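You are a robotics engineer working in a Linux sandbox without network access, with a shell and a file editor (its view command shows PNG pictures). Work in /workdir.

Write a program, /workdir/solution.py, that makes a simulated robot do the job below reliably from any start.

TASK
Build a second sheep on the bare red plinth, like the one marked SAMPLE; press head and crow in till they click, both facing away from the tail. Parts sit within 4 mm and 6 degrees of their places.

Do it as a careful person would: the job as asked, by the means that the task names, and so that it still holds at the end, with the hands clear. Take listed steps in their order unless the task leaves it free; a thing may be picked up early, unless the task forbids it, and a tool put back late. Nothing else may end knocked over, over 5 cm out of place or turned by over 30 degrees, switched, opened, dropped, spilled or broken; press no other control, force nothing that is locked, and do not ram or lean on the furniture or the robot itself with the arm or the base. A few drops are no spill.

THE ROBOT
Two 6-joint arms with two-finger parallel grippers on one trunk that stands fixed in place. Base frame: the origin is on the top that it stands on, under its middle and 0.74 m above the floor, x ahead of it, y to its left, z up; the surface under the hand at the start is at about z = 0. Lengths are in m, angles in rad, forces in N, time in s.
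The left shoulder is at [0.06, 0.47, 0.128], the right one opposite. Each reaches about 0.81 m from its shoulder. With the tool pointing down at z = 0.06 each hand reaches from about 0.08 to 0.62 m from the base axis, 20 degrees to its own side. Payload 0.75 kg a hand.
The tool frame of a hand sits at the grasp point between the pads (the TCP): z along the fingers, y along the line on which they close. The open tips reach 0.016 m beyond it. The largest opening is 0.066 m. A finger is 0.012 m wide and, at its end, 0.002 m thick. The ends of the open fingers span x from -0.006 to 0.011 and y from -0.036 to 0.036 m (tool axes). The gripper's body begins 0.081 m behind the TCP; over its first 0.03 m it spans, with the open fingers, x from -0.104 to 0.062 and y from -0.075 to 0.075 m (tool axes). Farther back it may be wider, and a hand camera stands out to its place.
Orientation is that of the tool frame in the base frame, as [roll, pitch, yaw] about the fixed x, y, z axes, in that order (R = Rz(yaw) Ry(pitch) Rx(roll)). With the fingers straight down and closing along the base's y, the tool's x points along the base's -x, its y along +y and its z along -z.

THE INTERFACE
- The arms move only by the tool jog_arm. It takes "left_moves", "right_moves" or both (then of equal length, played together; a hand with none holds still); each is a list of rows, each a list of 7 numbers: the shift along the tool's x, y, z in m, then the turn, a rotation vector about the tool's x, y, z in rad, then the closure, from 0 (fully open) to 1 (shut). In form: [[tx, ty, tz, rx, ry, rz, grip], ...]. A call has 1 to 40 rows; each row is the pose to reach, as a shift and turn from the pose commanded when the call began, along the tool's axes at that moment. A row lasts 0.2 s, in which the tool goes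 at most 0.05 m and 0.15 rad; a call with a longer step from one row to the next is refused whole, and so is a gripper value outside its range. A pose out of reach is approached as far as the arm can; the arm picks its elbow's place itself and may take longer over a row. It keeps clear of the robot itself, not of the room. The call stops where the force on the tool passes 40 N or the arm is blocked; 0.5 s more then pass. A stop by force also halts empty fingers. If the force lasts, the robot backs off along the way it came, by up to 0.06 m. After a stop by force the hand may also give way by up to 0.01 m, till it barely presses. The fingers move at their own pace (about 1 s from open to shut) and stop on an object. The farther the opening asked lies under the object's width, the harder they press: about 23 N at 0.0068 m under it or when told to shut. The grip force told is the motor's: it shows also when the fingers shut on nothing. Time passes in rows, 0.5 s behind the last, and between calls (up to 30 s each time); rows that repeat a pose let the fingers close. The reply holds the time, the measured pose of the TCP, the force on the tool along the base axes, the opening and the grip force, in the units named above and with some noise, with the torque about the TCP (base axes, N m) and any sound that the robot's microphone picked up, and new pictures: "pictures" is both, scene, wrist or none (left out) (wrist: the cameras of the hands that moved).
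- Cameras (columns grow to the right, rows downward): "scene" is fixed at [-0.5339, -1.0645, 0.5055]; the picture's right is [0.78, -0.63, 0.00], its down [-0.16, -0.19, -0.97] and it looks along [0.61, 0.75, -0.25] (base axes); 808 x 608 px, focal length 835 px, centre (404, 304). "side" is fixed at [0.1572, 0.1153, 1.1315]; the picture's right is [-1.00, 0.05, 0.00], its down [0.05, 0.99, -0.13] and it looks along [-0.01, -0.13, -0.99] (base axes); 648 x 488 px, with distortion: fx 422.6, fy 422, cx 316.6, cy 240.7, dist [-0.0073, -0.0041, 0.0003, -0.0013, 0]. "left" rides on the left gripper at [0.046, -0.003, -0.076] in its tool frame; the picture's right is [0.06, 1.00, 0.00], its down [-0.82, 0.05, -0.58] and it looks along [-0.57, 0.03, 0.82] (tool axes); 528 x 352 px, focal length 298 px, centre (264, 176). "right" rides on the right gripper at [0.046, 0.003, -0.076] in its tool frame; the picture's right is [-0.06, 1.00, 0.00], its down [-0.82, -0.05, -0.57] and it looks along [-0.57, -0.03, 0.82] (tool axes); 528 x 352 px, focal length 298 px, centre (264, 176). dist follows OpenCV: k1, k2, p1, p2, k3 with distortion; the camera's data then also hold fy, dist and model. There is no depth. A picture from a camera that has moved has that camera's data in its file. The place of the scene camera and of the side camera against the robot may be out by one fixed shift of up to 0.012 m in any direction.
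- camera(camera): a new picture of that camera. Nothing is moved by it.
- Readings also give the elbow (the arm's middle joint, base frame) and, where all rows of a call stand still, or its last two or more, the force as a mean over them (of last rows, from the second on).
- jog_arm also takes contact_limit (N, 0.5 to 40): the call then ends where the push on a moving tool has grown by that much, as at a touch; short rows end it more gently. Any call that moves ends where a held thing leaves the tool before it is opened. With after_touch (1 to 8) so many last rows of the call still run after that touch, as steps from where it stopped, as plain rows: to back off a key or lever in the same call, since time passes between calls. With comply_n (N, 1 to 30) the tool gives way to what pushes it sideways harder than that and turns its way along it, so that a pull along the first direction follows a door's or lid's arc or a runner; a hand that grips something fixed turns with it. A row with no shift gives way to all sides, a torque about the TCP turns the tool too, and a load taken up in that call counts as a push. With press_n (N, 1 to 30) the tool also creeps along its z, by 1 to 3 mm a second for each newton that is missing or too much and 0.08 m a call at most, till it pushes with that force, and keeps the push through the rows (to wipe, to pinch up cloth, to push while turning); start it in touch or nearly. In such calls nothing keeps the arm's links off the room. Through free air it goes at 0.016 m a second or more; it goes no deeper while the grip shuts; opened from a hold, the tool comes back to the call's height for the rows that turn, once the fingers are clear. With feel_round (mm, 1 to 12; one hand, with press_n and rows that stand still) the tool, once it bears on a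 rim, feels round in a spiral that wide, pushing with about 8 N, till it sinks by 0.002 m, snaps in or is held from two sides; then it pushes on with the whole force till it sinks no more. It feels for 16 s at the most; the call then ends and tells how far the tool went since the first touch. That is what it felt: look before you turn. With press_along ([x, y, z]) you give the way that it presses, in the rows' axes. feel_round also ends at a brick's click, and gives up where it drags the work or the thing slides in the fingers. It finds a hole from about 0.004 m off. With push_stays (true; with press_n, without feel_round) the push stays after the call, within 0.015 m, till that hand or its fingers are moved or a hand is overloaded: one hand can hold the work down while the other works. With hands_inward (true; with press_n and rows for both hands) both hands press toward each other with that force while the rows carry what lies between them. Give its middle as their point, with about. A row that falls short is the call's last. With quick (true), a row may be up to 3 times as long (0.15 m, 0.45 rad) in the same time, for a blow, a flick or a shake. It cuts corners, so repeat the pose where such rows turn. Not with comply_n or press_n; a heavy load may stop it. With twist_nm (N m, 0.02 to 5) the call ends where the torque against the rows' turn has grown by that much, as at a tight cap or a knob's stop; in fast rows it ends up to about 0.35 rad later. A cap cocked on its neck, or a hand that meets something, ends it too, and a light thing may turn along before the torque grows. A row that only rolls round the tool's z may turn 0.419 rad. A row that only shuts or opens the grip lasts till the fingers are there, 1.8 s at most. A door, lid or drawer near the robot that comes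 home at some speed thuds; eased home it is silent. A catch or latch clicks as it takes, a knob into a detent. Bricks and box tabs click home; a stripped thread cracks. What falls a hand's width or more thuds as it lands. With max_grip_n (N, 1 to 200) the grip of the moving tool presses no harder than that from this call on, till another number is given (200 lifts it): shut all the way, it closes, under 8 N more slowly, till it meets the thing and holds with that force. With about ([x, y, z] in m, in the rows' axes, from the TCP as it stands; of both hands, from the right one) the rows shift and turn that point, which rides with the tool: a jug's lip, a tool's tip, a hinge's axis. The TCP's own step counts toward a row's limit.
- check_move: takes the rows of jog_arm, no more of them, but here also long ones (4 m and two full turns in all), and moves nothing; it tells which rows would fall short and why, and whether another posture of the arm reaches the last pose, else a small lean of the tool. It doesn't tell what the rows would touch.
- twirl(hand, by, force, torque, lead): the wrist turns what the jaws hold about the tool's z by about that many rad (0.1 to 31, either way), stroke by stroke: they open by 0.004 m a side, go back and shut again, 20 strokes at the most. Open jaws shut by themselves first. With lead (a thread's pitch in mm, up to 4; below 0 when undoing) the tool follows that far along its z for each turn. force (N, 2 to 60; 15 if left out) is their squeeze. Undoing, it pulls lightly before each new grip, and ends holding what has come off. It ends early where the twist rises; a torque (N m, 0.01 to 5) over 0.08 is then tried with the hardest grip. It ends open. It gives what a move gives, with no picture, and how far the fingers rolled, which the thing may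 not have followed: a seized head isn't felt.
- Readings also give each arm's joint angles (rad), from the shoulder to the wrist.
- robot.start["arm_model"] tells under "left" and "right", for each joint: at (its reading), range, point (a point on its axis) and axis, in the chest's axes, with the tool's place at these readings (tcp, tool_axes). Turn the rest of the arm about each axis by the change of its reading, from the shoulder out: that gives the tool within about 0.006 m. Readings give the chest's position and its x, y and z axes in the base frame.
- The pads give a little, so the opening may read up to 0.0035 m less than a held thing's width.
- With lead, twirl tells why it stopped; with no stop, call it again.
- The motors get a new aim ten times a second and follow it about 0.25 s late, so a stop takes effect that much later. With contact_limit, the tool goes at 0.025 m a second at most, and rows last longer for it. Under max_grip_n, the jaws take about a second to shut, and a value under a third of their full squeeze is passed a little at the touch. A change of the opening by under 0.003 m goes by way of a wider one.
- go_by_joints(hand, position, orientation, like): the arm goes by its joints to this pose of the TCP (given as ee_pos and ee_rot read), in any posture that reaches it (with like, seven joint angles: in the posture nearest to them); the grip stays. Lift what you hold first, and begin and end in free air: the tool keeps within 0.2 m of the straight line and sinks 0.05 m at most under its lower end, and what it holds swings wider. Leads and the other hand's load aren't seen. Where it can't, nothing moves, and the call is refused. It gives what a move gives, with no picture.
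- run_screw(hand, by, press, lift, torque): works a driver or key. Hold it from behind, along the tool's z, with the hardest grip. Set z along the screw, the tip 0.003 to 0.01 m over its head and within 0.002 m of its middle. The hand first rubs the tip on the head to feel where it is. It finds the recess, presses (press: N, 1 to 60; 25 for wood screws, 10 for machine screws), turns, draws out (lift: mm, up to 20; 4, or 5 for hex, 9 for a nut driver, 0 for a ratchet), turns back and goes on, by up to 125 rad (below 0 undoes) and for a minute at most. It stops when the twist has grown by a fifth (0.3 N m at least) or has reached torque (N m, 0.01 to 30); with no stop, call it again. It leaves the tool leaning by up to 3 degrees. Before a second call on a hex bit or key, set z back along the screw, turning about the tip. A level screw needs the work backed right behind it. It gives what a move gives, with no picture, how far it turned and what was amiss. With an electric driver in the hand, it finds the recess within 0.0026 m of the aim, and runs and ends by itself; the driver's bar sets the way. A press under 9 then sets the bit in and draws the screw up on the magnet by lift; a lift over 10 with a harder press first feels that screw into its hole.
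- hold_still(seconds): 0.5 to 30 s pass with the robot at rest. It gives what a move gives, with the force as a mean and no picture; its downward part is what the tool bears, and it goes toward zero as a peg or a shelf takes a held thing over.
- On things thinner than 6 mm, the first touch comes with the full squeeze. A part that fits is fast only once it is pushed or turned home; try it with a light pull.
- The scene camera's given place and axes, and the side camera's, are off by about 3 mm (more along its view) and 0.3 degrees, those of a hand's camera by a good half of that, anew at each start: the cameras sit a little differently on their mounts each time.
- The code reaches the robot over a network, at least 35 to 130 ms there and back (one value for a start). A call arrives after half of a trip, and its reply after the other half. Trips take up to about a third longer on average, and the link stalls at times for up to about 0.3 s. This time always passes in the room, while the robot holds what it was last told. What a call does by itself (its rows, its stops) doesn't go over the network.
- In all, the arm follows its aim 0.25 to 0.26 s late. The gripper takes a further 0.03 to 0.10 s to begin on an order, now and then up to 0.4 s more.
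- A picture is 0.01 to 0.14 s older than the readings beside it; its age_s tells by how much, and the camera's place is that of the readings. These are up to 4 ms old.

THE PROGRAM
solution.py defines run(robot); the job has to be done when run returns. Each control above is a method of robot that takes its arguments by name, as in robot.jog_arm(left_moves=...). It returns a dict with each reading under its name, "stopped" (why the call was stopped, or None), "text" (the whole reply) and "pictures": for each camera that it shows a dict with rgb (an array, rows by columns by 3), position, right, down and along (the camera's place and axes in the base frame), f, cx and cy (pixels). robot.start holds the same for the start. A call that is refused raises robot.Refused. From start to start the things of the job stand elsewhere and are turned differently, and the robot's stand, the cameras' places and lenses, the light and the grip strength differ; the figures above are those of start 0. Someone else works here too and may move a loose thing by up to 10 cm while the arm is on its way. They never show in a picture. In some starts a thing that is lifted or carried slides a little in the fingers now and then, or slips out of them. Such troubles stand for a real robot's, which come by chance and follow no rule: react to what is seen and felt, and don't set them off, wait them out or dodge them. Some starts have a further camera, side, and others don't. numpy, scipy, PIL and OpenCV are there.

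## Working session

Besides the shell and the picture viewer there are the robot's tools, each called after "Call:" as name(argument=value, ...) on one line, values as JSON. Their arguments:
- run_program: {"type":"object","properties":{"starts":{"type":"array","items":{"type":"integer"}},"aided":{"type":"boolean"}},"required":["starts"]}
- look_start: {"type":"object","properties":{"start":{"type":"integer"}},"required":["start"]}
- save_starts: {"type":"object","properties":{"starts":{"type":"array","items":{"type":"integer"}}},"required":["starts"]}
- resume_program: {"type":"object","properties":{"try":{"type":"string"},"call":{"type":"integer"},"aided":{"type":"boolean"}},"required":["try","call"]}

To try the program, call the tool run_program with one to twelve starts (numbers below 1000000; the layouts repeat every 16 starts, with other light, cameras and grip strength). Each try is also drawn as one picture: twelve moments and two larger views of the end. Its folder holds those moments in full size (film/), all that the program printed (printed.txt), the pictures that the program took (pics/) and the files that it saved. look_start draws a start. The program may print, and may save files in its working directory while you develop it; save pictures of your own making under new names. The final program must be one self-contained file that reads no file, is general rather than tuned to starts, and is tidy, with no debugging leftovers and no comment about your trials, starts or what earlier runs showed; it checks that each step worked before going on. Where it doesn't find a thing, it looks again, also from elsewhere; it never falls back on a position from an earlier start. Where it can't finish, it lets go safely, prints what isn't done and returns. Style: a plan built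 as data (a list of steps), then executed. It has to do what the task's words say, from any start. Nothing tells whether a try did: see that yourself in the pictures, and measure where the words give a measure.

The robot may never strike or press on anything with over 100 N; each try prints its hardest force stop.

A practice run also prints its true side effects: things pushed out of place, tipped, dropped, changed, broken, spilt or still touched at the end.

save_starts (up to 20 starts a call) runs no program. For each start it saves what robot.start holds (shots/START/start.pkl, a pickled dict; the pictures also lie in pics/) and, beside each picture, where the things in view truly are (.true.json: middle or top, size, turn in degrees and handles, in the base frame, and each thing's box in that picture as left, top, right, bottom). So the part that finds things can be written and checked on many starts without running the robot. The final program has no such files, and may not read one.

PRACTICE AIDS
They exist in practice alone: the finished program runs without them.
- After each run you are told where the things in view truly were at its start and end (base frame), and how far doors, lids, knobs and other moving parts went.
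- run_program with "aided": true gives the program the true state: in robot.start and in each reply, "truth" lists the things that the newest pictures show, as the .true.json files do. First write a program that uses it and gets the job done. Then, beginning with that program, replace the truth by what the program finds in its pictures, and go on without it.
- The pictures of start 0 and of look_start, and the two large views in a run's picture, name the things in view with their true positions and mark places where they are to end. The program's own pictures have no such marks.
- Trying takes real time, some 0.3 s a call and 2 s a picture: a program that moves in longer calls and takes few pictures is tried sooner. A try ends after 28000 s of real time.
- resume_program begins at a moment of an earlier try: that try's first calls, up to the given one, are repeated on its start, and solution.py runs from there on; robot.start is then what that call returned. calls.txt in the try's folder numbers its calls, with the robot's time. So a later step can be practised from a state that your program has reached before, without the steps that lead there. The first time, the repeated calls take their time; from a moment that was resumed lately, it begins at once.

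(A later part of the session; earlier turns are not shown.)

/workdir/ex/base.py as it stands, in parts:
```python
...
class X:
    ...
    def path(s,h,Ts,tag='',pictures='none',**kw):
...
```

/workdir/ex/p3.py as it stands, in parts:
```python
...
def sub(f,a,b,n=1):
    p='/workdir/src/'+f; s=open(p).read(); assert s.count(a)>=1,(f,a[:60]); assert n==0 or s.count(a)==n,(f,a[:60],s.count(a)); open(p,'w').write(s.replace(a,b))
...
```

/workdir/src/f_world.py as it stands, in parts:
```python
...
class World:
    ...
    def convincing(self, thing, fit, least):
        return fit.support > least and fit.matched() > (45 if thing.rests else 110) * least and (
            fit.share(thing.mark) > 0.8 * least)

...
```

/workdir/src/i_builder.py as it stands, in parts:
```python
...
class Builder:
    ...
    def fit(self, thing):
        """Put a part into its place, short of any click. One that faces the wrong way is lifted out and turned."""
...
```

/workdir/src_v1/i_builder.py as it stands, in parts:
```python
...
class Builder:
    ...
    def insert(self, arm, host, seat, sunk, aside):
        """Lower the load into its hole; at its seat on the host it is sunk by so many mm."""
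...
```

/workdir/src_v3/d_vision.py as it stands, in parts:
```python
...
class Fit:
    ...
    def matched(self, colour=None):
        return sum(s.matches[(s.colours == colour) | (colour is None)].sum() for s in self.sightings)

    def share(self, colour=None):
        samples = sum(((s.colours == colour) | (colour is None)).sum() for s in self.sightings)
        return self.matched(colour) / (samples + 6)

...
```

```bash
cd /workdir; cat ex/dev.py; cat ex/rp.py; cat ex/smoke.py; cat build.py; cat ex/p3.py
```

```text
import pickle,time,io,os,traceback,builtins
class Rec:
    def __init__(s,robot):
        s._r=robot; s.Refused=robot.Refused; s.start=robot.start; s.log=[]; s.note=None; s.add('start',{},robot.start)
    def add(s,name,kw,r):
        d={k:v for k,v in r.items() if k not in('pictures','arm_model')}
        d['pictures']={c:{k:(cv2.imencode('.png',v[:,:,::-1])[1].tobytes() if k=='rgb' else v) for k,v in p.items()} for c,p in (r.get('pictures') or {}).items()}
        d['call']=name; d['kw']=kw; d['note']=s.note; s.log.append(d)
    def __getattr__(s,name):
        def f(**kw):
            r=getattr(s._r,name)(**kw); s.add(name,kw,r)
            for l in r['text'].split('\n'):
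                if l.startswith('heard'): note(l)
            return r
        return f
    def save(s): pickle.dump(s.log,open('log.pkl','wb'))
def freeze(obj,robot):
    G={id(v):k for k,v in globals().items() if isinstance(v,(type,Shape)) and getattr(v,'__module__',None)==Shape.__module__}
    G[id(robot)]='ROBOT'; f=io.BytesIO()
    class P(pickle.Pickler):
        def persistent_id(s,o):
            if isinstance(o,np.ndarray) and o.size>100000: return 'NONE'
            if isinstance(o,bytes) and len(o)>20000: return 'NONE'
            return G.get(id(o))
    P(f).dump(obj); return f.getvalue()
def thaw(b,robot):
    B=_thaw(b,robot); B.__dict__.setdefault('placed',set())
    for a in B.arms: a.__dict__.setdefault('clicked',False); a.__dict__.setdefault('taken_from',None)
    return B
def _thaw(b,robot):
    class U(pickle.Unpickler):
        def persistent_load(s,k): return None if k=='NONE' else robot if k=='ROBOT' else globals()[k]
    return U(io.BytesIO(b)).load()
TRACE=[]; DEV={}
def note(t): TRACE.append(f"c{len(DEV['robot'].log)-1} {t}")
def fmt(T): return f"{(T[:3,3]/MM).round(1)}{np.degrees(rotvec(T[:3,:3])).round(1)}"
def wrap_(owner,name,after):
    g=owner[name] if isinstance(owner,dict) else getattr(owner,name)
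    def f(*a,**k):
        t=time.process_time(); r=g(*a,**k); DEV['dt']=time.process_time()-t; after(r,*a,**k); return r
    owner.__setitem__(name,f) if isinstance(owner,dict) else setattr(owner,name,f)
def _refit(f,W,thing,views,*a,starts=1,**k):
    if starts>1:
        d=between(thing.pose,f.sightings[-1].view.T@f.sightings[-1].T)
        note(f"{thing.name}{'*' if isinstance(thing.on,Arm) else ''} s={f.support:.2f}/{f.matched():.0f} m={f.share(thing.mark):.2f} {np.degrees(d[:3]).round(1)} {(d[3:]/MM).round(1)}")
wrap_(World,'refit',_refit)
wrap_(World,'search',lambda f,W,t,views,*a,**k: note(f"search {t.name} "+(f"s={f.support:.2f}/{f.matched():.0f} m={f.share(t.mark):.2f} at {(apply(f.T,t.shape.middle)/MM).round()} tilt {np.degrees(angle(f.T[:3,2],UP)):.0f}" if f else '-')) if f or a or k else None)
wrap_(Builder,'examine',lambda r,B,t,view: note(f"sits {t.name} {fmt(t.misfit)} home={t.home}"))
wrap_(Builder,'lower',lambda r,B,arm,T,goal,push=0: note(f"lower goal {goal} got {r:.1f} F{arm.force.round()}"))
wrap_(Builder,'grasp',lambda r,B,arm,t,g,*a: note(f"grasped {t.name} gap {arm.gap:.1f}"))
wrap_(globals(),'best_grip',lambda r,W,t,*a: note(f"grip {t.name} {DEV['dt']:.1f}s "+(f"{r[1].hand} cost {r[0]:.2f} w{r[2].width}/{r[2].opening} at {(apply(r[2].T,PAD)/MM).round()} slope {np.degrees(angle(-r[2].T[:3,2],UP)):.0f} tilt {np.degrees(angle(-(t.pose@r[2].T)[:3,2],UP)):.0f}" if r[1] else 'NONE')))
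def print(*a,**k):
    if DEV.get('robot'): note('PRINT '+' '.join(map(str,a)))
    builtins.print(*a,**k)
def verdict(robot):
    T={}
    for cam in ('scene','left'):
        for t in robot.camera(camera=cam).get('truth') or []: T[t['name'],tuple(t['centre'])]=t
    if not T: return
    g=lambda n:[t for k,t in T.items() if k[0]==n]; B=g('woolly sheep body')[0]; P=g('red drilled plinth')[0]; out=[]
    F=inv(pose(rz(B['yaw']*DEG),(*P['centre'][:2],0)))
    for n in ('black dowel leg','woolly sheep body','black sheep head','wooden crow'):
        for t in g(n): out.append(f"{n.split()[-1][0]}{(apply(F,t['centre'])/MM).round().astype(int)}"+('' if 'leg' in n else f"y{np.degrees(wrap((t['yaw']-(P if t is B else B)['yaw'])*DEG)):.0f}t{t['tilt']}"))
    note('VERDICT '+re.sub(' +',' ',' '.join(out)))
def run(robot):
    robot=DEV['robot']=Rec(robot); t0=time.time(); np.set_printoptions(suppress=True,linewidth=150); C={}; calls=0
    try:
        if RESUME:
            calls,kind,b=pickle.load(open(f'/workdir/runs/{RESUME[0]}/checks.pkl','rb'))[RESUME[1]]; B=thaw(b,robot)
            for a in B.arms: a.reply=robot.start
        else: B=Builder(robot)
        def mark(text):
            C[len(C)]=(calls+len(robot.log)-1,text,freeze(B,robot)); note(f'--- {len(C)-1} {text} (call {calls+len(robot.log)-1})')
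        def marked(text,f):
            def g():
                mark(text)
                if STOP and STOP in text: raise SystemExit
                f()
            return g
        rec=Builder.recover
        def recover(B): mark('recover'); rec(B)
        if RESUME and kind=='recover': rec(B)
        Builder.recover=recover
        execute(B,[replace(s,act=marked(s.text,s.act)) for s in plan_for(B)]); mark('end')
    except SystemExit: pass
    except Exception as e:
        TRACE.append(traceback.format_exc()); print('FAILED',repr(e)[:200])
    finally:
        try: verdict(robot)
        except Exception as e: TRACE.append('no verdict '+repr(e))
        robot.save(); pickle.dump(C,open('checks.pkl','wb')); open('trace.txt','w').write('\n'.join(TRACE)+'\n'); builtins.print('wall',round(time.time()-t0))
# rp.py RUN first_call last_call [max pictures]: replays a run with the present code and draws the fits between the calls
from lib import *
import io,contextlib,os
if os.path.exists('/workdir/v/a.png'): os.remove('/workdir/v/a.png')
exec(open('/workdir/ex/dev.py').read())
run_,lo,hi=sys.argv[1],int(sys.argv[2]),int(sys.argv[3]); R=DEV['robot']=Replayer(load(run_)); ims=[]; last={}
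def sheet_of(v):
    if id(v) not in last:
        last[id(v)]=len(ims); im=(255*np.clip(v.rgb*.6,0,1)**.7).astype(np.uint8)[:,:,::-1].copy(); ims.append(im); KEEP.append(v)
        cv2.putText(im,f'c{R.i}',(3,345),0,.5,(255,255,0),1)
    return ims[last[id(v)]]
def show(W,thing,f):
    if not lo<=R.i<=hi: return
    for s in f.sightings:
        v=s.view
        if s is not f.sightings[-1] and (id(v) not in last or (id(v),thing.name) in last): continue
        im=sheet_of(v); last[id(v),thing.name]=1; e=contour(W.whole(thing),s.T,v,[(o,inv(v.T)@P) for o,P in W.others(thing,v)])
        if len(e.points):
            o,w=find_edges(v,e,2)
            for u,a,b in zip(e.pixels,o,w): cv2.circle(im,tuple(np.rint(u*8).astype(int)),6,(0,255,0) if b>.3 and abs(a)<1.3 else (0,0,255),-1,cv2.LINE_AA,3)
KEEP=[]; _a=World.accept; _tr=Builder.track
def acc(W,t,f): show(W,t,f); _a(W,t,f)
World.accept=acc
def tr(B,t,views,*a,**k):
    try: return _tr(B,t,views,*a,**k)
    except Setback: show(B.world,t,B.world.refit(t,views,*(a or (3,4)))); raise
Builder.track=tr
def _sn(v,B,arm):
    if R.i>hi: raise SystemExit
    if lo<=R.i: sheet_of(v)
wrap_(Builder,'snap',_sn)
C=pickle.load(open(f'/workdir/runs/{run_}/checks.pkl','rb')); base=C[0][0]
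k=max(i for i in C if C[i][0]-base<=lo)
B=thaw(C[k][2],R); R.i=C[k][0]-base; R.arms=B.arms; R.last=B.left.reply
try:
    with contextlib.redirect_stdout(io.StringIO()):
        if C[k][1]=='recover': B.recover()
        execute(B,plan_for(B))
except SystemExit: pass
except Exception as e: traceback.print_exc(limit=-3)
DEV['robot']=None
print('\n'.join(t for t in TRACE if lo<=int(t.split()[0][1:])<=hi))
n=int(sys.argv[4]) if len(sys.argv)>4 else 9
if ims: sheet(ims[-n:],min(3,len(ims[-n:])),'/workdir/v/a.png')
from lib import *
exec(open('/workdir/ex/dev.py').read())
R=DEV['robot']=Replayer(load(sys.argv[1])); B=Builder(R)
try: execute(B,plan_for(B))
except SystemExit: pass
except Exception: traceback.print_exc(limit=-4)
builtins.print('\n'.join(TRACE[:60]))
import glob,sys
# build.py [experiment file]: all of src (plus the experiment) -> solution.py
s=''.join(open(f).read() for f in sorted(glob.glob('/workdir/src/*.py')))
for f in sys.argv[1:]: s+='\n\n'+open(f).read()
open('/workdir/solution.py','w').write(s); compile(s,'solution.py','exec'); print(s.count('\n'),'lines')
import re
def sub(f,a,b,n=1):
    p='/workdir/src/'+f; s=open(p).read(); assert s.count(a)>=1,(f,a[:60]); assert n==0 or s.count(a)==n,(f,a[:60],s.count(a)); open(p,'w').write(s.replace(a,b))
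def between(f,a,b,new):
    p='/workdir/src/'+f; s=open(p).read(); i=s.index(a); j=s.index(b,i) if b else len(s); open(p,'w').write(s[:i]+new+s[j:])
```

```bash
cd /workdir; export OMP_NUM_THREADS=1; cp -r src src_v5; cat > /tmp/p.py <<'E'
import sys; sys.path.insert(0,'/workdir/ex')
from p3 import *
sub('f_world.py','''        return fit.support > least and fit.matched() > (45 if thing.rests else 110) * least and (
            fit.share(thing.mark) > 0.8 * least)''','''        samples, mark = (45, thing.colour) if thing.rests else (110, thing.mark)
        return fit.support > least and fit.matched() > samples * least and fit.share(mark) > 0.8 * least''')
E
python /tmp/p.py; ./mk.sh; cd ex; timeout 500 python rp.py 018_start39 232 248 | tail -30; cd ..; timeout 300 python ex/smoke.py 018_start32 | tail -40
```

```text
2084 lines
c232 search block s=0.50/65 m=0.70 at [308. -72.  12.] tilt 0
c234 search body -
c236 search body s=0.80/42 m=0.00 at [201.  76.  56.] tilt 62
c240 search sample s=0.62/58 m=0.69 at [549.  94.  97.] tilt 0
c240 search body s=0.82/145 m=0.06 at [196. 100.  27.] tilt 89
c244 body s=0.85/79 m=0.29 [ 0.1 -0.1  0.1] [-0.5 -0.3  0.2]
c248 search body s=0.67/190 m=0.03 at [195. 101.  27.] tilt 91
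c44 leg* s=0.87/40 m=0.87 [ 0.   0.1 -0.2] [-0.2 -0.  -0.1]
c46 plinth s=0.88/91 m=0.71 [0.  0.1 0.1] [ 0.3 -0.9  1. ]
c46 leg* s=0.83/30 m=0.83 [-0.  -0.1  0. ] [ 0.  -0.  -0.1]
c57 lower goal 14 got 12.9 F[ 1. -1.  5.]
c64 lower goal -1 got 0.7 F[ 4. -2. 12.]
c69 plinth s=0.92/160 m=0.75 [-0. -0. -0.] [-0.   0.2 -0.5]
c69 leg s=0.76/25 m=0.76 [-0.2 -0.2 -0.1] [-0.   0.2 -0.2]
c69 sits leg [0. 0. 0.][0. 0. 0.] home=True
c72 rack s=0.88/248 m=0.85 [-0.2  0.   0.1] [ 0.5 -1.4 -0.7]
c78 leg s=0.82/41 m=0.82 [ 0.1 -0.  -0.1] [-0.6  1.   0.3]
c79 grasped leg gap 8.6
c81 leg* s=0.81/25 m=0.81 [0.4 1.3 0.1] [-1.6  0.5 -0.2]
c83 plinth s=0.94/144 m=0.78 [-0.1 -0.1 -0. ] [ 0.2  1.4 -0.1]
c83 leg* s=0.87/39 m=0.87 [ 0.1 -0.2  0.1] [ 0.2 -0.  -0.3]
c85 plinth s=0.85/116 m=0.72 [-0.1 -0.   0.2] [ 0.2 -1.   0.9]
c85 leg* s=0.87/39 m=0.87 [-0.  -0.   0.1] [-0.  -0.1 -0.1]
c94 lower goal 14 got 13.3 F[ 2. -0.  5.]
c102 lower goal -1 got -0.6 F[ 3. -3. 14.]
c107 plinth s=0.88/134 m=0.65 [ 0.  -0.  -0.1] [ 0.1  0.2 -0.8]
c107 leg s=0.76/26 m=0.76 [ 0.  -0.1  0.2] [ 0.  -0.1 -0.2]
c107 sits leg [0. 0. 0.][0. 0. 0.] home=True
c110 rack s=0.80/206 m=0.90 [-0.1 -0.   0.1] [-0.1 -0.1 -0. ]
c114 leg s=0.78/43 m=0.78 [ 0.1 -0.   0. ] [-0.6  1.4  0.5]
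c117 grasped leg gap 8.6
c119 leg* s=0.82/32 m=0.82 [-0.8 -0.1  0. ] [ 0.1 -1.1  0.2]
c121 plinth s=0.91/145 m=0.70 [0.1 0.1 0.2] [-0.3  1.2  0.1]
c121 leg* s=0.86/37 m=0.86 [0.3 0.1 0.1] [-0.1  0.3 -0.1]
c123 plinth s=0.90/143 m=0.64 [-0.  -0.  -0.3] [ 0.2 -1.2  0.8]
c123 leg* s=0.85/34 m=0.85 [ 0.1 -0.   0. ] [ 0.   0.  -0.1]
c133 lower goal 14 got 14.3 F[ 1. -1.  4.]
c141 lower goal -1 got 0.3 F[ 2. -2. 12.]
c146 plinth s=0.91/148 m=0.56 [-0.  -0.   0.1] [ 0.5 -0.1 -0.8]
c146 leg s=0.64/21 m=0.64 [ 0.  -0.1  0.1] [-0.   0.  -0.3]
c146 sits leg [0. 0. 0.][0. 0. 0.] home=True
c149 rack s=0.83/128 m=0.82 [-0.1 -0.1  0.1] [ 1.2 -1.7 -0.3]
c154 leg s=0.87/46 m=0.87 [0.1 0.1 0.1] [-1.1  1.3  0.2]
c155 grasped leg gap 8.6
c157 leg* s=0.85/33 m=0.85 [-1.2  0.4  0. ] [-0.5 -1.4 -0.3]
c159 plinth s=0.91/157 m=0.56 [ 0.   0.  -0.1] [-0.6  0.8 -0. ]
c159 leg* s=0.88/42 m=0.88 [0.7 0.  0.1] [ 0.   0.8 -0.2]Traceback (most recent call last):
  File "<string>", line 1946, in <lambda>
  File "<string>", line 1832, in fit
  File "<string>", line 1544, in snap
  File "<string>", line 813, in snap
KeyError: 'left'
```

Call:
run_program(starts=[38,39,50,53,61,63,48,49,51,54,55,57], aided=true)

```text
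start 38: the program ran to its end; ended at 584 s after 404 calls; force stops 0; side effects: none; picture: runs/019_start38/film.png
truly, at the start (base frame, m): red drilled plinth middle [0.403, 0.052, 0.02], turned 53.0 degrees; black dowel leg middle [0.249, 0.266, 0.048], turned -90.0 degrees; black dowel leg middle [0.301, 0.266, 0.048], turned -90.0 degrees; black dowel leg middle [0.249, 0.214, 0.048], turned -90.0 degrees; black dowel leg middle [0.301, 0.214, 0.048], turned -90.0 degrees; woolly sheep body middle [0.312, 0.334, 0.03], turned -163.0 degrees; black sheep head middle [0.167, -0.036, 0.012], turned -3.0 degrees; wooden crow middle [0.422, -0.152, 0.009], turned -3.0 degrees; yellow acorn finial middle [0.274, -0.296, 0.175], turned -90.0 degrees; round lantern roof middle [0.305, -0.35, 0.189], turned -90.0 degrees; yellow acorn finial middle [0.367, -0.35, 0.175], turned -90.0 degrees; finished sample sheep middle [0.577, 0.083, 0.097], turned -92.0 degrees; white chimney middle [0.305, -0.35, 0.086], turned -90.0 degrees; yellow acorn finial middle [0.274, -0.404, 0.175], turned -90.0 degrees; black candle lantern middle [0.305, -0.35, 0.084], turned -90.0 degrees
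truly, at the end (base frame, m): red drilled plinth middle [0.403, 0.052, 0.02], turned 53.0 degrees; black dowel leg middle [0.411, 0.084, 0.06], turned -98.0 degrees; black dowel leg middle [0.431, 0.069, 0.06], turned -124.0 degrees; black dowel leg middle [0.374, 0.035, 0.06], turned -96.0 degrees; black dowel leg middle [0.394, 0.02, 0.06], turned -67.0 degrees; woolly sheep body middle [0.399, 0.048, 0.115], turned -127.0 degrees; black sheep head middle [0.429, 0.088, 0.162], turned -125.0 degrees; wooden crow middle [0.385, 0.028, 0.162], turned -127.0 degrees; yellow acorn finial middle [0.274, -0.404, 0.175], turned -90.0 degrees; yellow acorn finial middle [0.367, -0.35, 0.175], turned -90.0 degrees; round lantern roof middle [0.305, -0.35, 0.189], turned -90.0 degrees; yellow acorn finial middle [0.274, -0.296, 0.175], turned -90.0 degrees; cracked chimney middle [0.315, -0.505, 0.062], turned -90.0 degrees; white chimney middle [0.305, -0.35, 0.086], turned -90.0 degrees; black candle lantern middle [0.305, -0.35, 0.084], turned -90.0 degrees; scrap tray middle [0.325, -0.64, 0.015], turned -90.0 degrees
put the body in place: the body is not where it was
The second sheep is built.
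wall 1097

start 39: the program ran to its end; ended at 603 s after 430 calls; force stops 0; side effects: none; picture: runs/019_start39/film.png
truly, at the start (base frame, m): red drilled plinth middle [0.386, 0.063, 0.02], turned 101.0 degrees; black dowel leg middle [0.249, 0.316, 0.048], turned -90.0 degrees; black dowel leg middle [0.301, 0.316, 0.048], turned -90.0 degrees; black dowel leg middle [0.249, 0.264, 0.048], turned -90.0 degrees; black dowel leg middle [0.301, 0.264, 0.048], turned -90.0 degrees; woolly sheep body middle [0.233, 0.144, 0.03], turned 90.0 degrees; black sheep head middle [0.197, -0.073, 0.012], turned 120.0 degrees; wooden crow middle [0.466, -0.07, 0.009], turned 167.0 degrees; yellow acorn finial middle [0.274, -0.246, 0.175], turned -90.0 degrees; round lantern roof middle [0.305, -0.3, 0.189], turned -90.0 degrees; white chimney middle [0.305, -0.3, 0.086], turned -90.0 degrees; finished sample sheep middle [0.546, 0.095, 0.097], turned -87.0 degrees; black candle lantern middle [0.305, -0.3, 0.084], turned -90.0 degrees
truly, at the end (base frame, m): red drilled plinth middle [0.386, 0.063, 0.02], turned 101.0 degrees; black dowel leg middle [0.38, 0.03, 0.06], turned -32.0 degrees; black dowel leg middle [0.368, 0.091, 0.06], turned -112.0 degrees; black dowel leg middle [0.404, 0.035, 0.06], turned -123.0 degrees; black dowel leg middle [0.392, 0.096, 0.06], turned -74.0 degrees; woolly sheep body middle [0.385, 0.068, 0.115], turned 101.0 degrees; black sheep head middle [0.395, 0.019, 0.162], turned 101.0 degrees; wooden crow middle [0.38, 0.092, 0.162], turned 102.0 degrees; yellow acorn finial middle [0.367, -0.3, 0.175], turned -90.0 degrees; round lantern roof middle [0.305, -0.3, 0.189], turned -90.0 degrees;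 cracked chimney middle [0.315, -0.455, 0.062], turned -90.0 degrees; yellow acorn finial middle [0.274, -0.246, 0.175], turned -90.0 degrees; white chimney middle [0.305, -0.3, 0.086], turned -90.0 degrees; scrap tray middle [0.325, -0.59, 0.015], turned -90.0 degrees; black candle lantern middle [0.305, -0.3, 0.084], turned -90.0 degrees; leaflet middle [0.634, -0.38, 0.133], turned -90.0 degrees
The second sheep is built.
wall 1162

start 50: the program ran to its end; ended at 832 s after 589 calls; force stops 0; side effects: none; picture: runs/019_start50/film.png
truly, at the start (base frame, m): red drilled plinth middle [0.37, 0.083, 0.02], turned -177.0 degrees; black dowel leg middle [0.249, 0.266, 0.048], turned -90.0 degrees; black dowel leg middle [0.301, 0.266, 0.048], turned -90.0 degrees; black dowel leg middle [0.249, 0.214, 0.048], turned -90.0 degrees; black dowel leg middle [0.301, 0.214, 0.048], turned -90.0 degrees; woolly sheep body middle [0.502, 0.234, 0.03], turned -42.0 degrees; black sheep head middle [0.21, 0.058, 0.012], turned -26.0 degrees; wooden crow middle [0.449, -0.064, 0.009], turned -97.0 degrees; yellow acorn finial middle [0.367, -0.35, 0.175], turned -90.0 degrees; yellow acorn finial middle [0.274, -0.404, 0.175], turned -90.0 degrees; round lantern roof middle [0.305, -0.35, 0.189], turned -90.0 degrees; cracked chimney middle [0.315, -0.505, 0.062], turned -90.0 degrees; yellow acorn finial middle [0.274, -0.296, 0.175], turned -90.0 degrees; black candle lantern middle [0.305, -0.35, 0.084], turned -90.0 degrees; leaflet middle [0.634, -0.43, 0.133], turned -90.0 degrees; scrap tray middle [0.325, -0.64, 0.015], turned -90.0 degrees
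truly, at the end (base frame, m): red drilled plinth middle [0.374, 0.082, 0.02], turned -177.0 degrees; black dowel leg middle [0.342, 0.093, 0.06], turned -101.0 degrees; black dowel leg middle [0.404, 0.096, 0.06], turned -101.0 degrees; black dowel leg middle [0.343, 0.068, 0.06], turned -88.0 degrees; black dowel leg middle [0.405, 0.071, 0.06], turned -99.0 degrees; woolly sheep body middle [0.379, 0.082, 0.115], turned 2.0 degrees; black sheep head middle [0.329, 0.081, 0.162], turned 1.0 degrees; wooden crow middle [0.404, 0.082, 0.162], turned -11.0 degrees; yellow acorn finial middle [0.274, -0.404, 0.175], turned -90.0 degrees; yellow acorn finial middle [0.367, -0.35, 0.175], turned -90.0 degrees; round lantern roof middle [0.305, -0.35, 0.189], turned -90.0 degrees; yellow acorn finial middle [0.274, -0.296, 0.175], turned -90.0 degrees; cracked chimney middle [0.315, -0.505, 0.062], turned -90.0 degrees; white chimney middle [0.305, -0.35, 0.086], turned -90.0 degrees; black candle lantern middle [0.305, -0.35, 0.084], turned -90.0 degrees; scrap tray middle [0.325, -0.64, 0.015], turned -90.0 degrees
lay the head ready: no room for the fingers at the head
turn the crow away from the tail: the crow did not enter its hole
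turn the crow away from the tail: the crow did not enter its hole
put the crow in place: the crow did not enter its hole
turn the crow away from the tail: the crow clicked before it was turned
turn the crow away from the tail: the crow is fast
turn the crow away from the tail: the crow is fast
turn the crow away from the tail: the crow is fast
turn the crow away from the tail: the crow is fast
turn the crow away from the tail: the crow is fast
turn the crow away from the tail: the crow is fast
Not done: turn the crow away from the tail; press the crow home
wall 1495

start 53: the program ran to its end; ended at 1080 s after 613 calls; force stops 0; side effects: sheep body on the floor; sheep head is still touched; picture: runs/019_start53/film.png
truly, at the start (base frame, m): red drilled plinth middle [0.278, 0.092, 0.02], turned -3.0 degrees; black dowel leg middle [0.249, 0.266, 0.048], turned -90.0 degrees; black dowel leg middle [0.301, 0.266, 0.048], turned -90.0 degrees; black dowel leg middle [0.249, 0.214, 0.048], turned -90.0 degrees; black dowel leg middle [0.301, 0.214, 0.048], turned -90.0 degrees; woolly sheep body middle [0.491, 0.296, 0.03], turned -79.0 degrees; black sheep head middle [0.17, -0.159, 0.012], turned 1.0 degrees; wooden crow middle [0.162, 0.019, 0.009], turned -14.0 degrees; yellow acorn finial middle [0.367, -0.35, 0.175], turned -90.0 degrees; yellow acorn finial middle [0.274, -0.404, 0.175], turned -90.0 degrees; round lantern roof middle [0.305, -0.35, 0.189], turned -90.0 degrees; cracked chimney middle [0.315, -0.505, 0.062], turned -90.0 degrees; white chimney middle [0.305, -0.35, 0.086], turned -90.0 degrees; yellow acorn finial middle [0.274, -0.296, 0.175], turned -90.0 degrees; black candle lantern middle [0.305,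 -0.35, 0.084], turned -90.0 degrees; leaflet middle [0.634, -0.43, 0.133], turned -90.0 degrees
truly, at the end (base frame, m): red drilled plinth middle [0.278, 0.092, 0.02], turned -3.0 degrees; black dowel leg middle [0.278, 0.13, 0.045], turned -52.0 degrees; black dowel leg middle [0.309, 0.103, 0.06], turned -104.0 degrees; black dowel leg middle [0.246, 0.081, 0.06], turned -104.0 degrees; black dowel leg middle [0.308, 0.078, 0.06], turned -133.0 degrees; woolly sheep body middle [-0.153, 0.536, -0.712], turned 53.0 degrees; black sheep head middle [0.325, 0.412, 0.302], turned 180.0 degrees; wooden crow middle [0.162, 0.019, 0.009], turned -14.0 degrees; yellow acorn finial middle [0.274, -0.404, 0.175], turned -90.0 degrees; yellow acorn finial middle [0.367, -0.35, 0.175], turned -90.0 degrees; round lantern roof middle [0.305, -0.35, 0.189], turned -90.0 degrees; yellow acorn finial middle [0.274, -0.296, 0.175], turned -90.0 degrees; cracked chimney middle [0.315, -0.505, 0.062], turned -90.0 degrees; white chimney middle [0.305, -0.35, 0.086], turned -90.0 degrees; black candle lantern middle [0.305, -0.35, 0.084], turned -90.0 degrees; scrap tray middle [0.325, -0.64, 0.015], turned -90.0 degrees
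turn the head away from the tail: the plinth is not where it was
put the head in place: the plinth can't be found
put the head in place: the plinth can't be found
put the head in place: the plinth is not where it was
put the head in place: the plinth is not where it was
put the head in place: the plinth can't be found
put the head in place: the plinth can't be found
put the head in place: the plinth is not where it was
put the head in place: the plinth can't be found
put the head in place: the plinth can't be found
Not done: put the head in place; turn the head away from the tail; press the head home; put the crow in place; turn the crow away from the tail; press the crow home
wall 1857

start 61: the program ran to its end; ended at 1088 s after 634 calls; force stops 0; side effects: sheep head is still touched; picture: runs/019_start61/film.png
truly, at the start (base frame, m): red drilled plinth middle [0.357, 0.107, 0.02], turned -172.0 degrees; black dowel leg middle [0.249, 0.266, 0.048], turned -90.0 degrees; black dowel leg middle [0.301, 0.266, 0.048], turned -90.0 degrees; black dowel leg middle [0.249, 0.214, 0.048], turned -90.0 degrees; black dowel leg middle [0.301, 0.214, 0.048], turned -90.0 degrees; woolly sheep body middle [0.551, 0.191, 0.03], turned 148.0 degrees; black sheep head middle [0.186, -0.207, 0.012], turned -64.0 degrees; wooden crow middle [0.399, -0.141, 0.009], turned 0.0 degrees; yellow acorn finial middle [0.274, -0.296, 0.175], turned -90.0 degrees; finished sample sheep middle [0.559, 0.005, 0.097], turned -92.0 degrees; round lantern roof middle [0.305, -0.35, 0.189], turned -90.0 degrees; yellow acorn finial middle [0.367, -0.35, 0.175], turned -90.0 degrees; white chimney middle [0.305, -0.35, 0.086], turned -90.0 degrees; black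 candle lantern middle [0.305, -0.35, 0.084], turned -90.0 degrees; yellow acorn finial middle [0.274, -0.404, 0.175], turned -90.0 degrees
truly, at the end (base frame, m): red drilled plinth middle [0.356, 0.106, 0.02], turned -173.0 degrees; black dowel leg middle [0.325, 0.073, 0.045], turned -168.0 degrees; black dowel leg middle [0.385, 0.122, 0.06], turned -94.0 degrees; black dowel leg middle [0.395, 0.081, 0.045], turned -74.0 degrees; black dowel leg middle [0.388, 0.097, 0.06], turned -116.0 degrees; woolly sheep body middle [0.494, 0.266, 0.03], turned 52.0 degrees; black sheep head middle [0.316, 0.407, 0.294], turned 180.0 degrees; wooden crow middle [0.17, 0.012, 0.008], turned -52.0 degrees; yellow acorn finial middle [0.274, -0.404, 0.175], turned -90.0 degrees; yellow acorn finial middle [0.367, -0.35, 0.175], turned -90.0 degrees; round lantern roof middle [0.305, -0.35, 0.189], turned -90.0 degrees; yellow acorn finial middle [0.274, -0.296, 0.175], turned -90.0 degrees; cracked chimney middle [0.315, -0.505, 0.062], turned -90.0 degrees; white chimney middle [0.305, -0.35, 0.086], turned -90.0 degrees; black candle lantern middle [0.305, -0.35, 0.084], turned -90.0 degrees; scrap tray middle [0.325, -0.64, 0.015], turned -90.0 degrees
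put the head in place: the head slipped out
put the head in place: the right arm was stopped: stopped in row 1 (right hand): the held thing left the tool; the commanded pose is now the measured one
put the head in place: the plinth is not where it was
turn the head away from the tail: the plinth is not where it was
put the head in place: the plinth can't be found
put the head in place: the plinth can't be found
put the head in place: the plinth can't be found
put the head in place: the plinth can't be found
put the head in place: the plinth is not where it was
put the head in place: the plinth is not where it was
put the head in place: the plinth can't be found
Not done: put the head in place; turn the head away from the tail; press the head home; put the crow in place; turn the crow away from the tail; press the crow home
wall 1900

start 63: the program ran to its end; ended at 607 s after 425 calls; force stops 0; side effects: none; picture: runs/019_start63/film.png
truly, at the start (base frame, m): red drilled plinth middle [0.375, 0.105, 0.02], turned 25.0 degrees; black dowel leg middle [0.249, 0.266, 0.048], turned -90.0 degrees; black dowel leg middle [0.301, 0.266, 0.048], turned -90.0 degrees; black dowel leg middle [0.249, 0.214, 0.048], turned -90.0 degrees; black dowel leg middle [0.301, 0.214, 0.048], turned -90.0 degrees; woolly sheep body middle [0.467, 0.279, 0.03], turned -173.0 degrees; black sheep head middle [0.155, 0.189, 0.012], turned -167.0 degrees; wooden crow middle [0.187, -0.166, 0.009], turned 70.0 degrees; yellow acorn finial middle [0.367, -0.35, 0.175], turned -90.0 degrees; yellow acorn finial middle [0.274, -0.404, 0.175], turned -90.0 degrees; round lantern roof middle [0.305, -0.35, 0.189], turned -90.0 degrees; cracked chimney middle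 [0.315, -0.505, 0.062], turned -90.0 degrees; yellow acorn finial middle [0.274, -0.296, 0.175], turned -90.0 degrees; black candle lantern middle [0.305, -0.35, 0.084], turned -90.0 degrees; leaflet middle [0.634, -0.43, 0.133], turned -90.0 degrees; scrap tray middle [0.325, -0.64, 0.015], turned -90.0 degrees
truly, at the end (base frame, m): red drilled plinth middle [0.375, 0.105, 0.02], turned 25.0 degrees; black dowel leg middle [0.352, 0.081, 0.06], turned -77.0 degrees; black dowel leg middle [0.341, 0.103, 0.06], turned -99.0 degrees; black dowel leg middle [0.408, 0.106, 0.06], turned -78.0 degrees; black dowel leg middle [0.398, 0.129, 0.06], turned -99.0 degrees; woolly sheep body middle [0.37, 0.103, 0.115], turned -155.0 degrees; black sheep head middle [0.416, 0.123, 0.162], turned -158.0 degrees; wooden crow middle [0.347, 0.092, 0.162], turned -156.0 degrees; yellow acorn finial middle [0.274, -0.404, 0.175], turned -90.0 degrees; yellow acorn finial middle [0.367, -0.35, 0.175], turned -90.0 degrees; round lantern roof middle [0.305, -0.35, 0.189], turned -90.0 degrees; yellow acorn finial middle [0.274, -0.296, 0.175], turned -90.0 degrees; cracked chimney middle [0.315, -0.505, 0.062], turned -90.0 degrees; white chimney middle [0.305, -0.35, 0.086], turned -90.0 degrees; black candle lantern middle [0.305, -0.35, 0.084], turned -90.0 degrees; scrap tray middle [0.325, -0.64, 0.015], turned -90.0 degrees
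put the head in place: the head is not where it was
The second sheep is built.
wall 1144

start 48: the program ran to its end; ended at 495 s after 358 calls; force stops 0; side effects: none; picture: runs/019_start48/film.png
truly, at the start (base frame, m): red drilled plinth middle [0.322, 0.173, 0.02], turned 179.0 degrees; black dowel leg middle [0.199, 0.366, 0.048], turned -90.0 degrees; black dowel leg middle [0.251, 0.366, 0.048], turned -90.0 degrees; black dowel leg middle [0.199, 0.314, 0.048], turned -90.0 degrees; black dowel leg middle [0.251, 0.314, 0.048], turned -90.0 degrees; woolly sheep body middle [0.4, 0.369, 0.03], turned -97.0 degrees; black sheep head middle [0.103, -0.097, 0.012], turned -7.0 degrees; wooden crow middle [0.149, 0.069, 0.009], turned 65.0 degrees; cracked chimney middle [0.265, -0.405, 0.062], turned -90.0 degrees; yellow acorn finial middle [0.317, -0.25, 0.175], turned -90.0 degrees; yellow acorn finial middle [0.224, -0.304, 0.175], turned -90.0 degrees; scrap tray middle [0.275, -0.54, 0.015], turned -90.0 degrees; leaflet middle [0.584, -0.33, 0.133], turned -90.0 degrees; round lantern roof middle [0.255, -0.25, 0.189], turned -90.0 degrees; white chimney middle [0.255, -0.25, 0.086], turned -90.0 degrees; black candle lantern middle [0.255, -0.25, 0.084], turned -90.0 degrees
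truly, at the end (base frame, m): red drilled plinth middle [0.322, 0.173, 0.02], turned 179.0 degrees; black dowel leg middle [0.354, 0.185, 0.06], turned -92.0 degrees; black dowel leg middle [0.353, 0.16, 0.06], turned -133.0 degrees; black dowel leg middle [0.291, 0.186, 0.06], turned -91.0 degrees; black dowel leg middle [0.291, 0.161, 0.06], turned -106.0 degrees; woolly sheep body middle [0.317, 0.173, 0.115], turned 179.0 degrees; black sheep head middle [0.367, 0.172, 0.162], turned 179.0 degrees; wooden crow middle [0.292, 0.173, 0.162], turned 179.0 degrees; yellow acorn finial middle [0.224, -0.304, 0.175], turned -90.0 degrees; yellow acorn finial middle [0.317, -0.25, 0.175], turned -90.0 degrees; cracked chimney middle [0.265, -0.405, 0.062], turned -90.0 degrees; round lantern roof middle [0.255, -0.25, 0.189], turned -90.0 degrees; scrap tray middle [0.275, -0.54, 0.015], turned -90.0 degrees; yellow acorn finial middle [0.224, -0.196, 0.175], turned -90.0 degrees; white chimney middle [0.255, -0.25, 0.086], turned -90.0 degrees; leaflet middle [0.584, -0.33, 0.133], turned -90.0 degrees
The second sheep is built.
wall 986

start 49: the program ran to its end; ended at 1258 s after 678 calls; force stops 0; side effects: sheep head is still touched; picture: runs/019_start49/film.png
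truly, at the start (base frame, m): red drilled plinth middle [0.181, 0.054, 0.02], turned 76.0 degrees; black dowel leg middle [0.199, 0.266, 0.048], turned -90.0 degrees; black dowel leg middle [0.251, 0.266, 0.048], turned -90.0 degrees; black dowel leg middle [0.199, 0.214, 0.048], turned -90.0 degrees; black dowel leg middle [0.251, 0.214, 0.048], turned -90.0 degrees; woolly sheep body middle [0.258, 0.397, 0.03], turned 32.0 degrees; black sheep head middle [0.244, -0.068, 0.021], turned 135.0 degrees; wooden crow middle [0.307, -0.193, 0.008], turned -57.0 degrees; leaflet middle [0.584, -0.43, 0.133], turned -90.0 degrees; yellow acorn finial middle [0.317, -0.35, 0.175], turned -90.0 degrees; cracked chimney middle [0.264, -0.505, 0.062], turned -89.0 degrees; round lantern roof middle [0.255, -0.35, 0.189], turned -90.0 degrees; yellow acorn finial middle [0.224, -0.404, 0.175], turned -90.0 degrees; white chimney middle [0.255, -0.35, 0.086], turned -90.0 degrees; black candle lantern middle [0.255, -0.35, 0.084], turned -90.0 degrees; yellow acorn finial middle [0.224, -0.296, 0.175], turned -90.0 degrees
truly, at the end (base frame, m): red drilled plinth middle [0.181, 0.054, 0.02], turned 76.0 degrees; black dowel leg middle [0.161, 0.027, 0.06], turned -106.0 degrees; black dowel leg middle [0.176, 0.087, 0.06], turned -116.0 degrees; black dowel leg middle [0.185, 0.021, 0.06], turned -160.0 degrees; black dowel leg middle [0.2, 0.081, 0.06], turned -70.0 degrees; woolly sheep body middle [0.416, 0.144, 0.03], turned -82.0 degrees; black sheep head middle [0.317, 0.41, 0.302], turned -1.0 degrees; wooden crow middle [0.307, -0.193, 0.008], turned -57.0 degrees; yellow acorn finial middle [0.317, -0.35, 0.175], turned -90.0 degrees; yellow acorn finial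 middle [0.224, -0.404, 0.175], turned -90.0 degrees; round lantern roof middle [0.255, -0.35, 0.189], turned -90.0 degrees; yellow acorn finial middle [0.224, -0.296, 0.175], turned -90.0 degrees; cracked chimney middle [0.264, -0.505, 0.062], turned -89.0 degrees; white chimney middle [0.255, -0.35, 0.086], turned -90.0 degrees; black candle lantern middle [0.255, -0.35, 0.084], turned -90.0 degrees; leaflet middle [0.584, -0.43, 0.133], turned -90.0 degrees
lay the head ready: the head is not where it was
turn the head away from the tail: the plinth is not where it was
put the head in place: the plinth can't be found
put the head in place: the plinth is not where it was
put the head in place: the plinth can't be found
put the head in place: the plinth can't be found
put the head in place: the plinth is not where it was
put the head in place: the plinth can't be found
put the head in place: the plinth is not where it was
put the head in place: the plinth is not where it was
put the head in place: the plinth can't be found
Not done: put the head in place; turn the head away from the tail; press the head home; put the crow in place; turn the crow away from the tail; press the crow home
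wall 2064

start 51: the program ran to its end; ended at 530 s after 385 calls; force stops 0; side effects: none; picture: runs/019_start51/film.png
truly, at the start (base frame, m): red drilled plinth middle [0.398, 0.064, 0.02], turned -44.0 degrees; black dowel leg middle [0.249, 0.266, 0.048], turned -90.0 degrees; black dowel leg middle [0.301, 0.266, 0.048], turned -90.0 degrees; black dowel leg middle [0.249, 0.214, 0.048], turned -90.0 degrees; black dowel leg middle [0.301, 0.214, 0.048], turned -90.0 degrees; woolly sheep body middle [0.398, 0.27, 0.03], turned 107.0 degrees; black sheep head middle [0.21, 0.097, 0.012], turned 33.0 degrees; wooden crow middle [0.412, -0.205, 0.009], turned 135.0 degrees; yellow acorn finial middle [0.367, -0.35, 0.175], turned -90.0 degrees; yellow acorn finial middle [0.274, -0.404, 0.175], turned -90.0 degrees; round lantern roof middle [0.305, -0.35, 0.189], turned -90.0 degrees; cracked chimney middle [0.315, -0.505, 0.062], turned -90.0 degrees; white chimney middle [0.305, -0.35, 0.086], turned -90.0 degrees; yellow acorn finial middle [0.274, -0.296, 0.175], turned -90.0 degrees; black candle lantern middle [0.305, -0.35, 0.084], turned -90.0 degrees; leaflet middle [0.634, -0.43, 0.133], turned -90.0 degrees
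truly, at the end (base frame, m): red drilled plinth middle [0.398, 0.064, 0.02], turned -44.0 degrees; black dowel leg middle [0.429, 0.052, 0.06], turned -106.0 degrees; black dowel leg middle [0.412, 0.034, 0.06], turned 137.0 degrees; black dowel leg middle [0.385, 0.094, 0.06], turned -99.0 degrees; black dowel leg middle [0.367, 0.076, 0.06], turned -91.0 degrees; woolly sheep body middle [0.395, 0.068, 0.115], turned 136.0 degrees; black sheep head middle [0.431, 0.033, 0.162], turned 136.0 degrees; wooden crow middle [0.377, 0.085, 0.162], turned 138.0 degrees; yellow acorn finial middle [0.274, -0.404, 0.175], turned -90.0 degrees; yellow acorn finial middle [0.367, -0.35, 0.175], turned -90.0 degrees; round lantern roof middle [0.305, -0.35, 0.189], turned -90.0 degrees; yellow acorn finial middle [0.274, -0.296, 0.175], turned -90.0 degrees; cracked chimney middle [0.315, -0.505, 0.062], turned -90.0 degrees; white chimney middle [0.305, -0.35, 0.086], turned -90.0 degrees; black candle lantern middle [0.305, -0.35, 0.084], turned -90.0 degrees; scrap tray middle [0.325, -0.64, 0.015], turned -90.0 degrees
The second sheep is built.
wall 1089

start 54: the program ran to its end; ended at 510 s after 377 calls; force stops 0; side effects: none; picture: runs/019_start54/film.png
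truly, at the start (base frame, m): red drilled plinth middle [0.403, 0.052, 0.02], turned 53.0 degrees; black dowel leg middle [0.249, 0.266, 0.048], turned -90.0 degrees; black dowel leg middle [0.301, 0.266, 0.048], turned -90.0 degrees; black dowel leg middle [0.249, 0.214, 0.048], turned -90.0 degrees; black dowel leg middle [0.301, 0.214, 0.048], turned -90.0 degrees; woolly sheep body middle [0.312, 0.334, 0.03], turned -163.0 degrees; black sheep head middle [0.167, -0.036, 0.012], turned -3.0 degrees; wooden crow middle [0.422, -0.152, 0.009], turned -3.0 degrees; yellow acorn finial middle [0.274, -0.296, 0.175], turned -90.0 degrees; round lantern roof middle [0.305, -0.35, 0.189], turned -90.0 degrees; finished sample sheep middle [0.577, 0.083, 0.097], turned -92.0 degrees; white chimney middle [0.305, -0.35, 0.086], turned -90.0 degrees; black candle lantern middle [0.305, -0.35, 0.084], turned -90.0 degrees
truly, at the end (base frame, m): red drilled plinth middle [0.403, 0.052, 0.02], turned 53.0 degrees; black dowel leg middle [0.374, 0.035, 0.06], turned -95.0 degrees; black dowel leg middle [0.411, 0.084, 0.06], turned -94.0 degrees; black dowel leg middle [0.394, 0.02, 0.06], turned -97.0 degrees; black dowel leg middle [0.431, 0.069, 0.06], turned -91.0 degrees; woolly sheep body middle [0.399, 0.048, 0.115], turned -127.0 degrees; black sheep head middle [0.429, 0.088, 0.162], turned -126.0 degrees; wooden crow middle [0.385, 0.028, 0.162], turned -127.0 degrees; yellow acorn finial middle [0.367, -0.35, 0.175], turned -90.0 degrees; round lantern roof middle [0.305, -0.35, 0.189], turned -90.0 degrees; yellow acorn finial middle [0.274, -0.296, 0.175], turned -90.0 degrees; cracked chimney middle [0.315, -0.505, 0.062], turned -90.0 degrees; white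 chimney middle [0.305, -0.35, 0.086], turned -90.0 degrees; black candle lantern middle [0.305, -0.35, 0.084], turned -90.0 degrees; scrap tray middle [0.325, -0.64, 0.015], turned -90.0 degrees; leaflet middle [0.634, -0.43, 0.133], turned -90.0 degrees
The second sheep is built.
wall 997

start 55: the program ran to its end; ended at 461 s after 326 calls; force stops 0; side effects: none; picture: runs/019_start55/film.png
truly, at the start (base frame, m): red drilled plinth middle [0.386, 0.063, 0.02], turned 101.0 degrees; black dowel leg middle [0.249, 0.316, 0.048], turned -90.0 degrees; black dowel leg middle [0.301, 0.316, 0.048], turned -90.0 degrees; black dowel leg middle [0.249, 0.264, 0.048], turned -90.0 degrees; black dowel leg middle [0.301, 0.264, 0.048], turned -90.0 degrees; woolly sheep body middle [0.233, 0.144, 0.03], turned 90.0 degrees; black sheep head middle [0.197, -0.073, 0.012], turned 120.0 degrees; wooden crow middle [0.466, -0.07, 0.009], turned 167.0 degrees; yellow acorn finial middle [0.274, -0.246, 0.175], turned -90.0 degrees; round lantern roof middle [0.305, -0.3, 0.189], turned -90.0 degrees; finished sample sheep middle [0.546, 0.095, 0.097], turned -87.0 degrees; white chimney middle [0.305, -0.3, 0.086], turned -90.0 degrees; black candle lantern middle [0.305, -0.3, 0.084], turned -90.0 degrees
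truly, at the end (base frame, m): red drilled plinth middle [0.386, 0.062, 0.02], turned 101.0 degrees; black dowel leg middle [0.392, 0.095, 0.06], turned -111.0 degrees; black dowel leg middle [0.404, 0.034, 0.06], turned -110.0 degrees; black dowel leg middle [0.368, 0.09, 0.06], turned -94.0 degrees; black dowel leg middle [0.38, 0.03, 0.06], turned -48.0 degrees; woolly sheep body middle [0.385, 0.067, 0.115], turned 101.0 degrees; black sheep head middle [0.4, 0.021, 0.168], turned 131.0 degrees; wooden crow middle [0.141, 0.019, 0.008], turned -143.0 degrees; yellow acorn finial middle [0.367, -0.3, 0.175], turned -90.0 degrees; round lantern roof middle [0.305, -0.3, 0.189], turned -90.0 degrees; cracked chimney middle [0.315, -0.455, 0.062], turned -90.0 degrees; yellow acorn finial middle [0.274, -0.246, 0.175], turned -90.0 degrees; white chimney middle [0.305, -0.3, 0.086], turned -90.0 degrees; scrap tray middle [0.325, -0.59, 0.015], turned -90.0 degrees; black candle lantern middle [0.305, -0.3, 0.084], turned -90.0 degrees; leaflet middle [0.634, -0.38, 0.133], turned -90.0 degrees
put the body in place: the body is not where it was
turn the head away from the tail: no grip on the head
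turn the head away from the tail: no grip on the head
turn the head away from the tail: no grip on the head
turn the head away from the tail: no grip on the head
turn the head away from the tail: no grip on the head
turn the head away from the tail: no grip on the head
turn the head away from the tail: no grip on the head
turn the head away from the tail: no grip on the head
turn the head away from the tail: no grip on the head
turn the head away from the tail: no grip on the head
Not done: turn the head away from the tail; press the head home; put the crow in place; turn the crow away from the tail; press the crow home
wall 871

start 57: the program ran to its end; ended at 563 s after 381 calls; force stops 0; side effects: none; picture: runs/019_start57/film.png
truly, at the start (base frame, m): red drilled plinth middle [0.227, 0.066, 0.02], turned 176.0 degrees; black dowel leg middle [0.249, 0.316, 0.048], turned -90.0 degrees; black dowel leg middle [0.301, 0.316, 0.048], turned -90.0 degrees; black dowel leg middle [0.249, 0.264, 0.048], turned -90.0 degrees; black dowel leg middle [0.301, 0.264, 0.048], turned -90.0 degrees; woolly sheep body middle [0.435, 0.203, 0.03], turned -60.0 degrees; black sheep head middle [0.204, 0.249, 0.012], turned 144.0 degrees; wooden crow middle [0.212, -0.077, 0.008], turned 63.0 degrees; cracked chimney middle [0.315, -0.455, 0.062], turned -90.0 degrees; yellow acorn finial middle [0.274, -0.354, 0.175], turned -90.0 degrees; yellow acorn finial middle [0.367, -0.3, 0.175], turned -90.0 degrees; round lantern roof middle [0.305, -0.3, 0.189], turned -90.0 degrees; white chimney middle [0.305, -0.3, 0.086], turned -90.0 degrees; scrap tray middle [0.325, -0.59, 0.015], turned -90.0 degrees; yellow acorn finial middle [0.274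, -0.246, 0.175], turned -90.0 degrees; black candle lantern middle [0.305, -0.3, 0.084], turned -90.0 degrees
truly, at the end (base frame, m): red drilled plinth middle [0.227, 0.066, 0.02], turned 176.0 degrees; black dowel leg middle [0.195, 0.056, 0.06], turned -124.0 degrees; black dowel leg middle [0.197, 0.081, 0.06], turned -127.0 degrees; black dowel leg middle [0.257, 0.052, 0.06], turned -140.0 degrees; black dowel leg middle [0.259, 0.077, 0.06], turned -109.0 degrees; woolly sheep body middle [0.232, 0.066, 0.115], turned -4.0 degrees; black sheep head middle [0.183, 0.07, 0.162], turned -6.0 degrees; wooden crow middle [0.257, 0.064, 0.162], turned -4.0 degrees; yellow acorn finial middle [0.274, -0.354, 0.175], turned -90.0 degrees; yellow acorn finial middle [0.367, -0.3, 0.175], turned -90.0 degrees; round lantern roof middle [0.305, -0.3, 0.189], turned -90.0 degrees; cracked chimney middle [0.315, -0.455, 0.062], turned -90.0 degrees; yellow acorn finial middle [0.274, -0.246, 0.175], turned -90.0 degrees; white chimney middle [0.305, -0.3, 0.086], turned -90.0 degrees; scrap tray middle [0.325, -0.59, 0.015], turned -90.0 degrees; black candle lantern middle [0.305, -0.3, 0.084], turned -90.0 degrees
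The second sheep is built.
wall 1105
```

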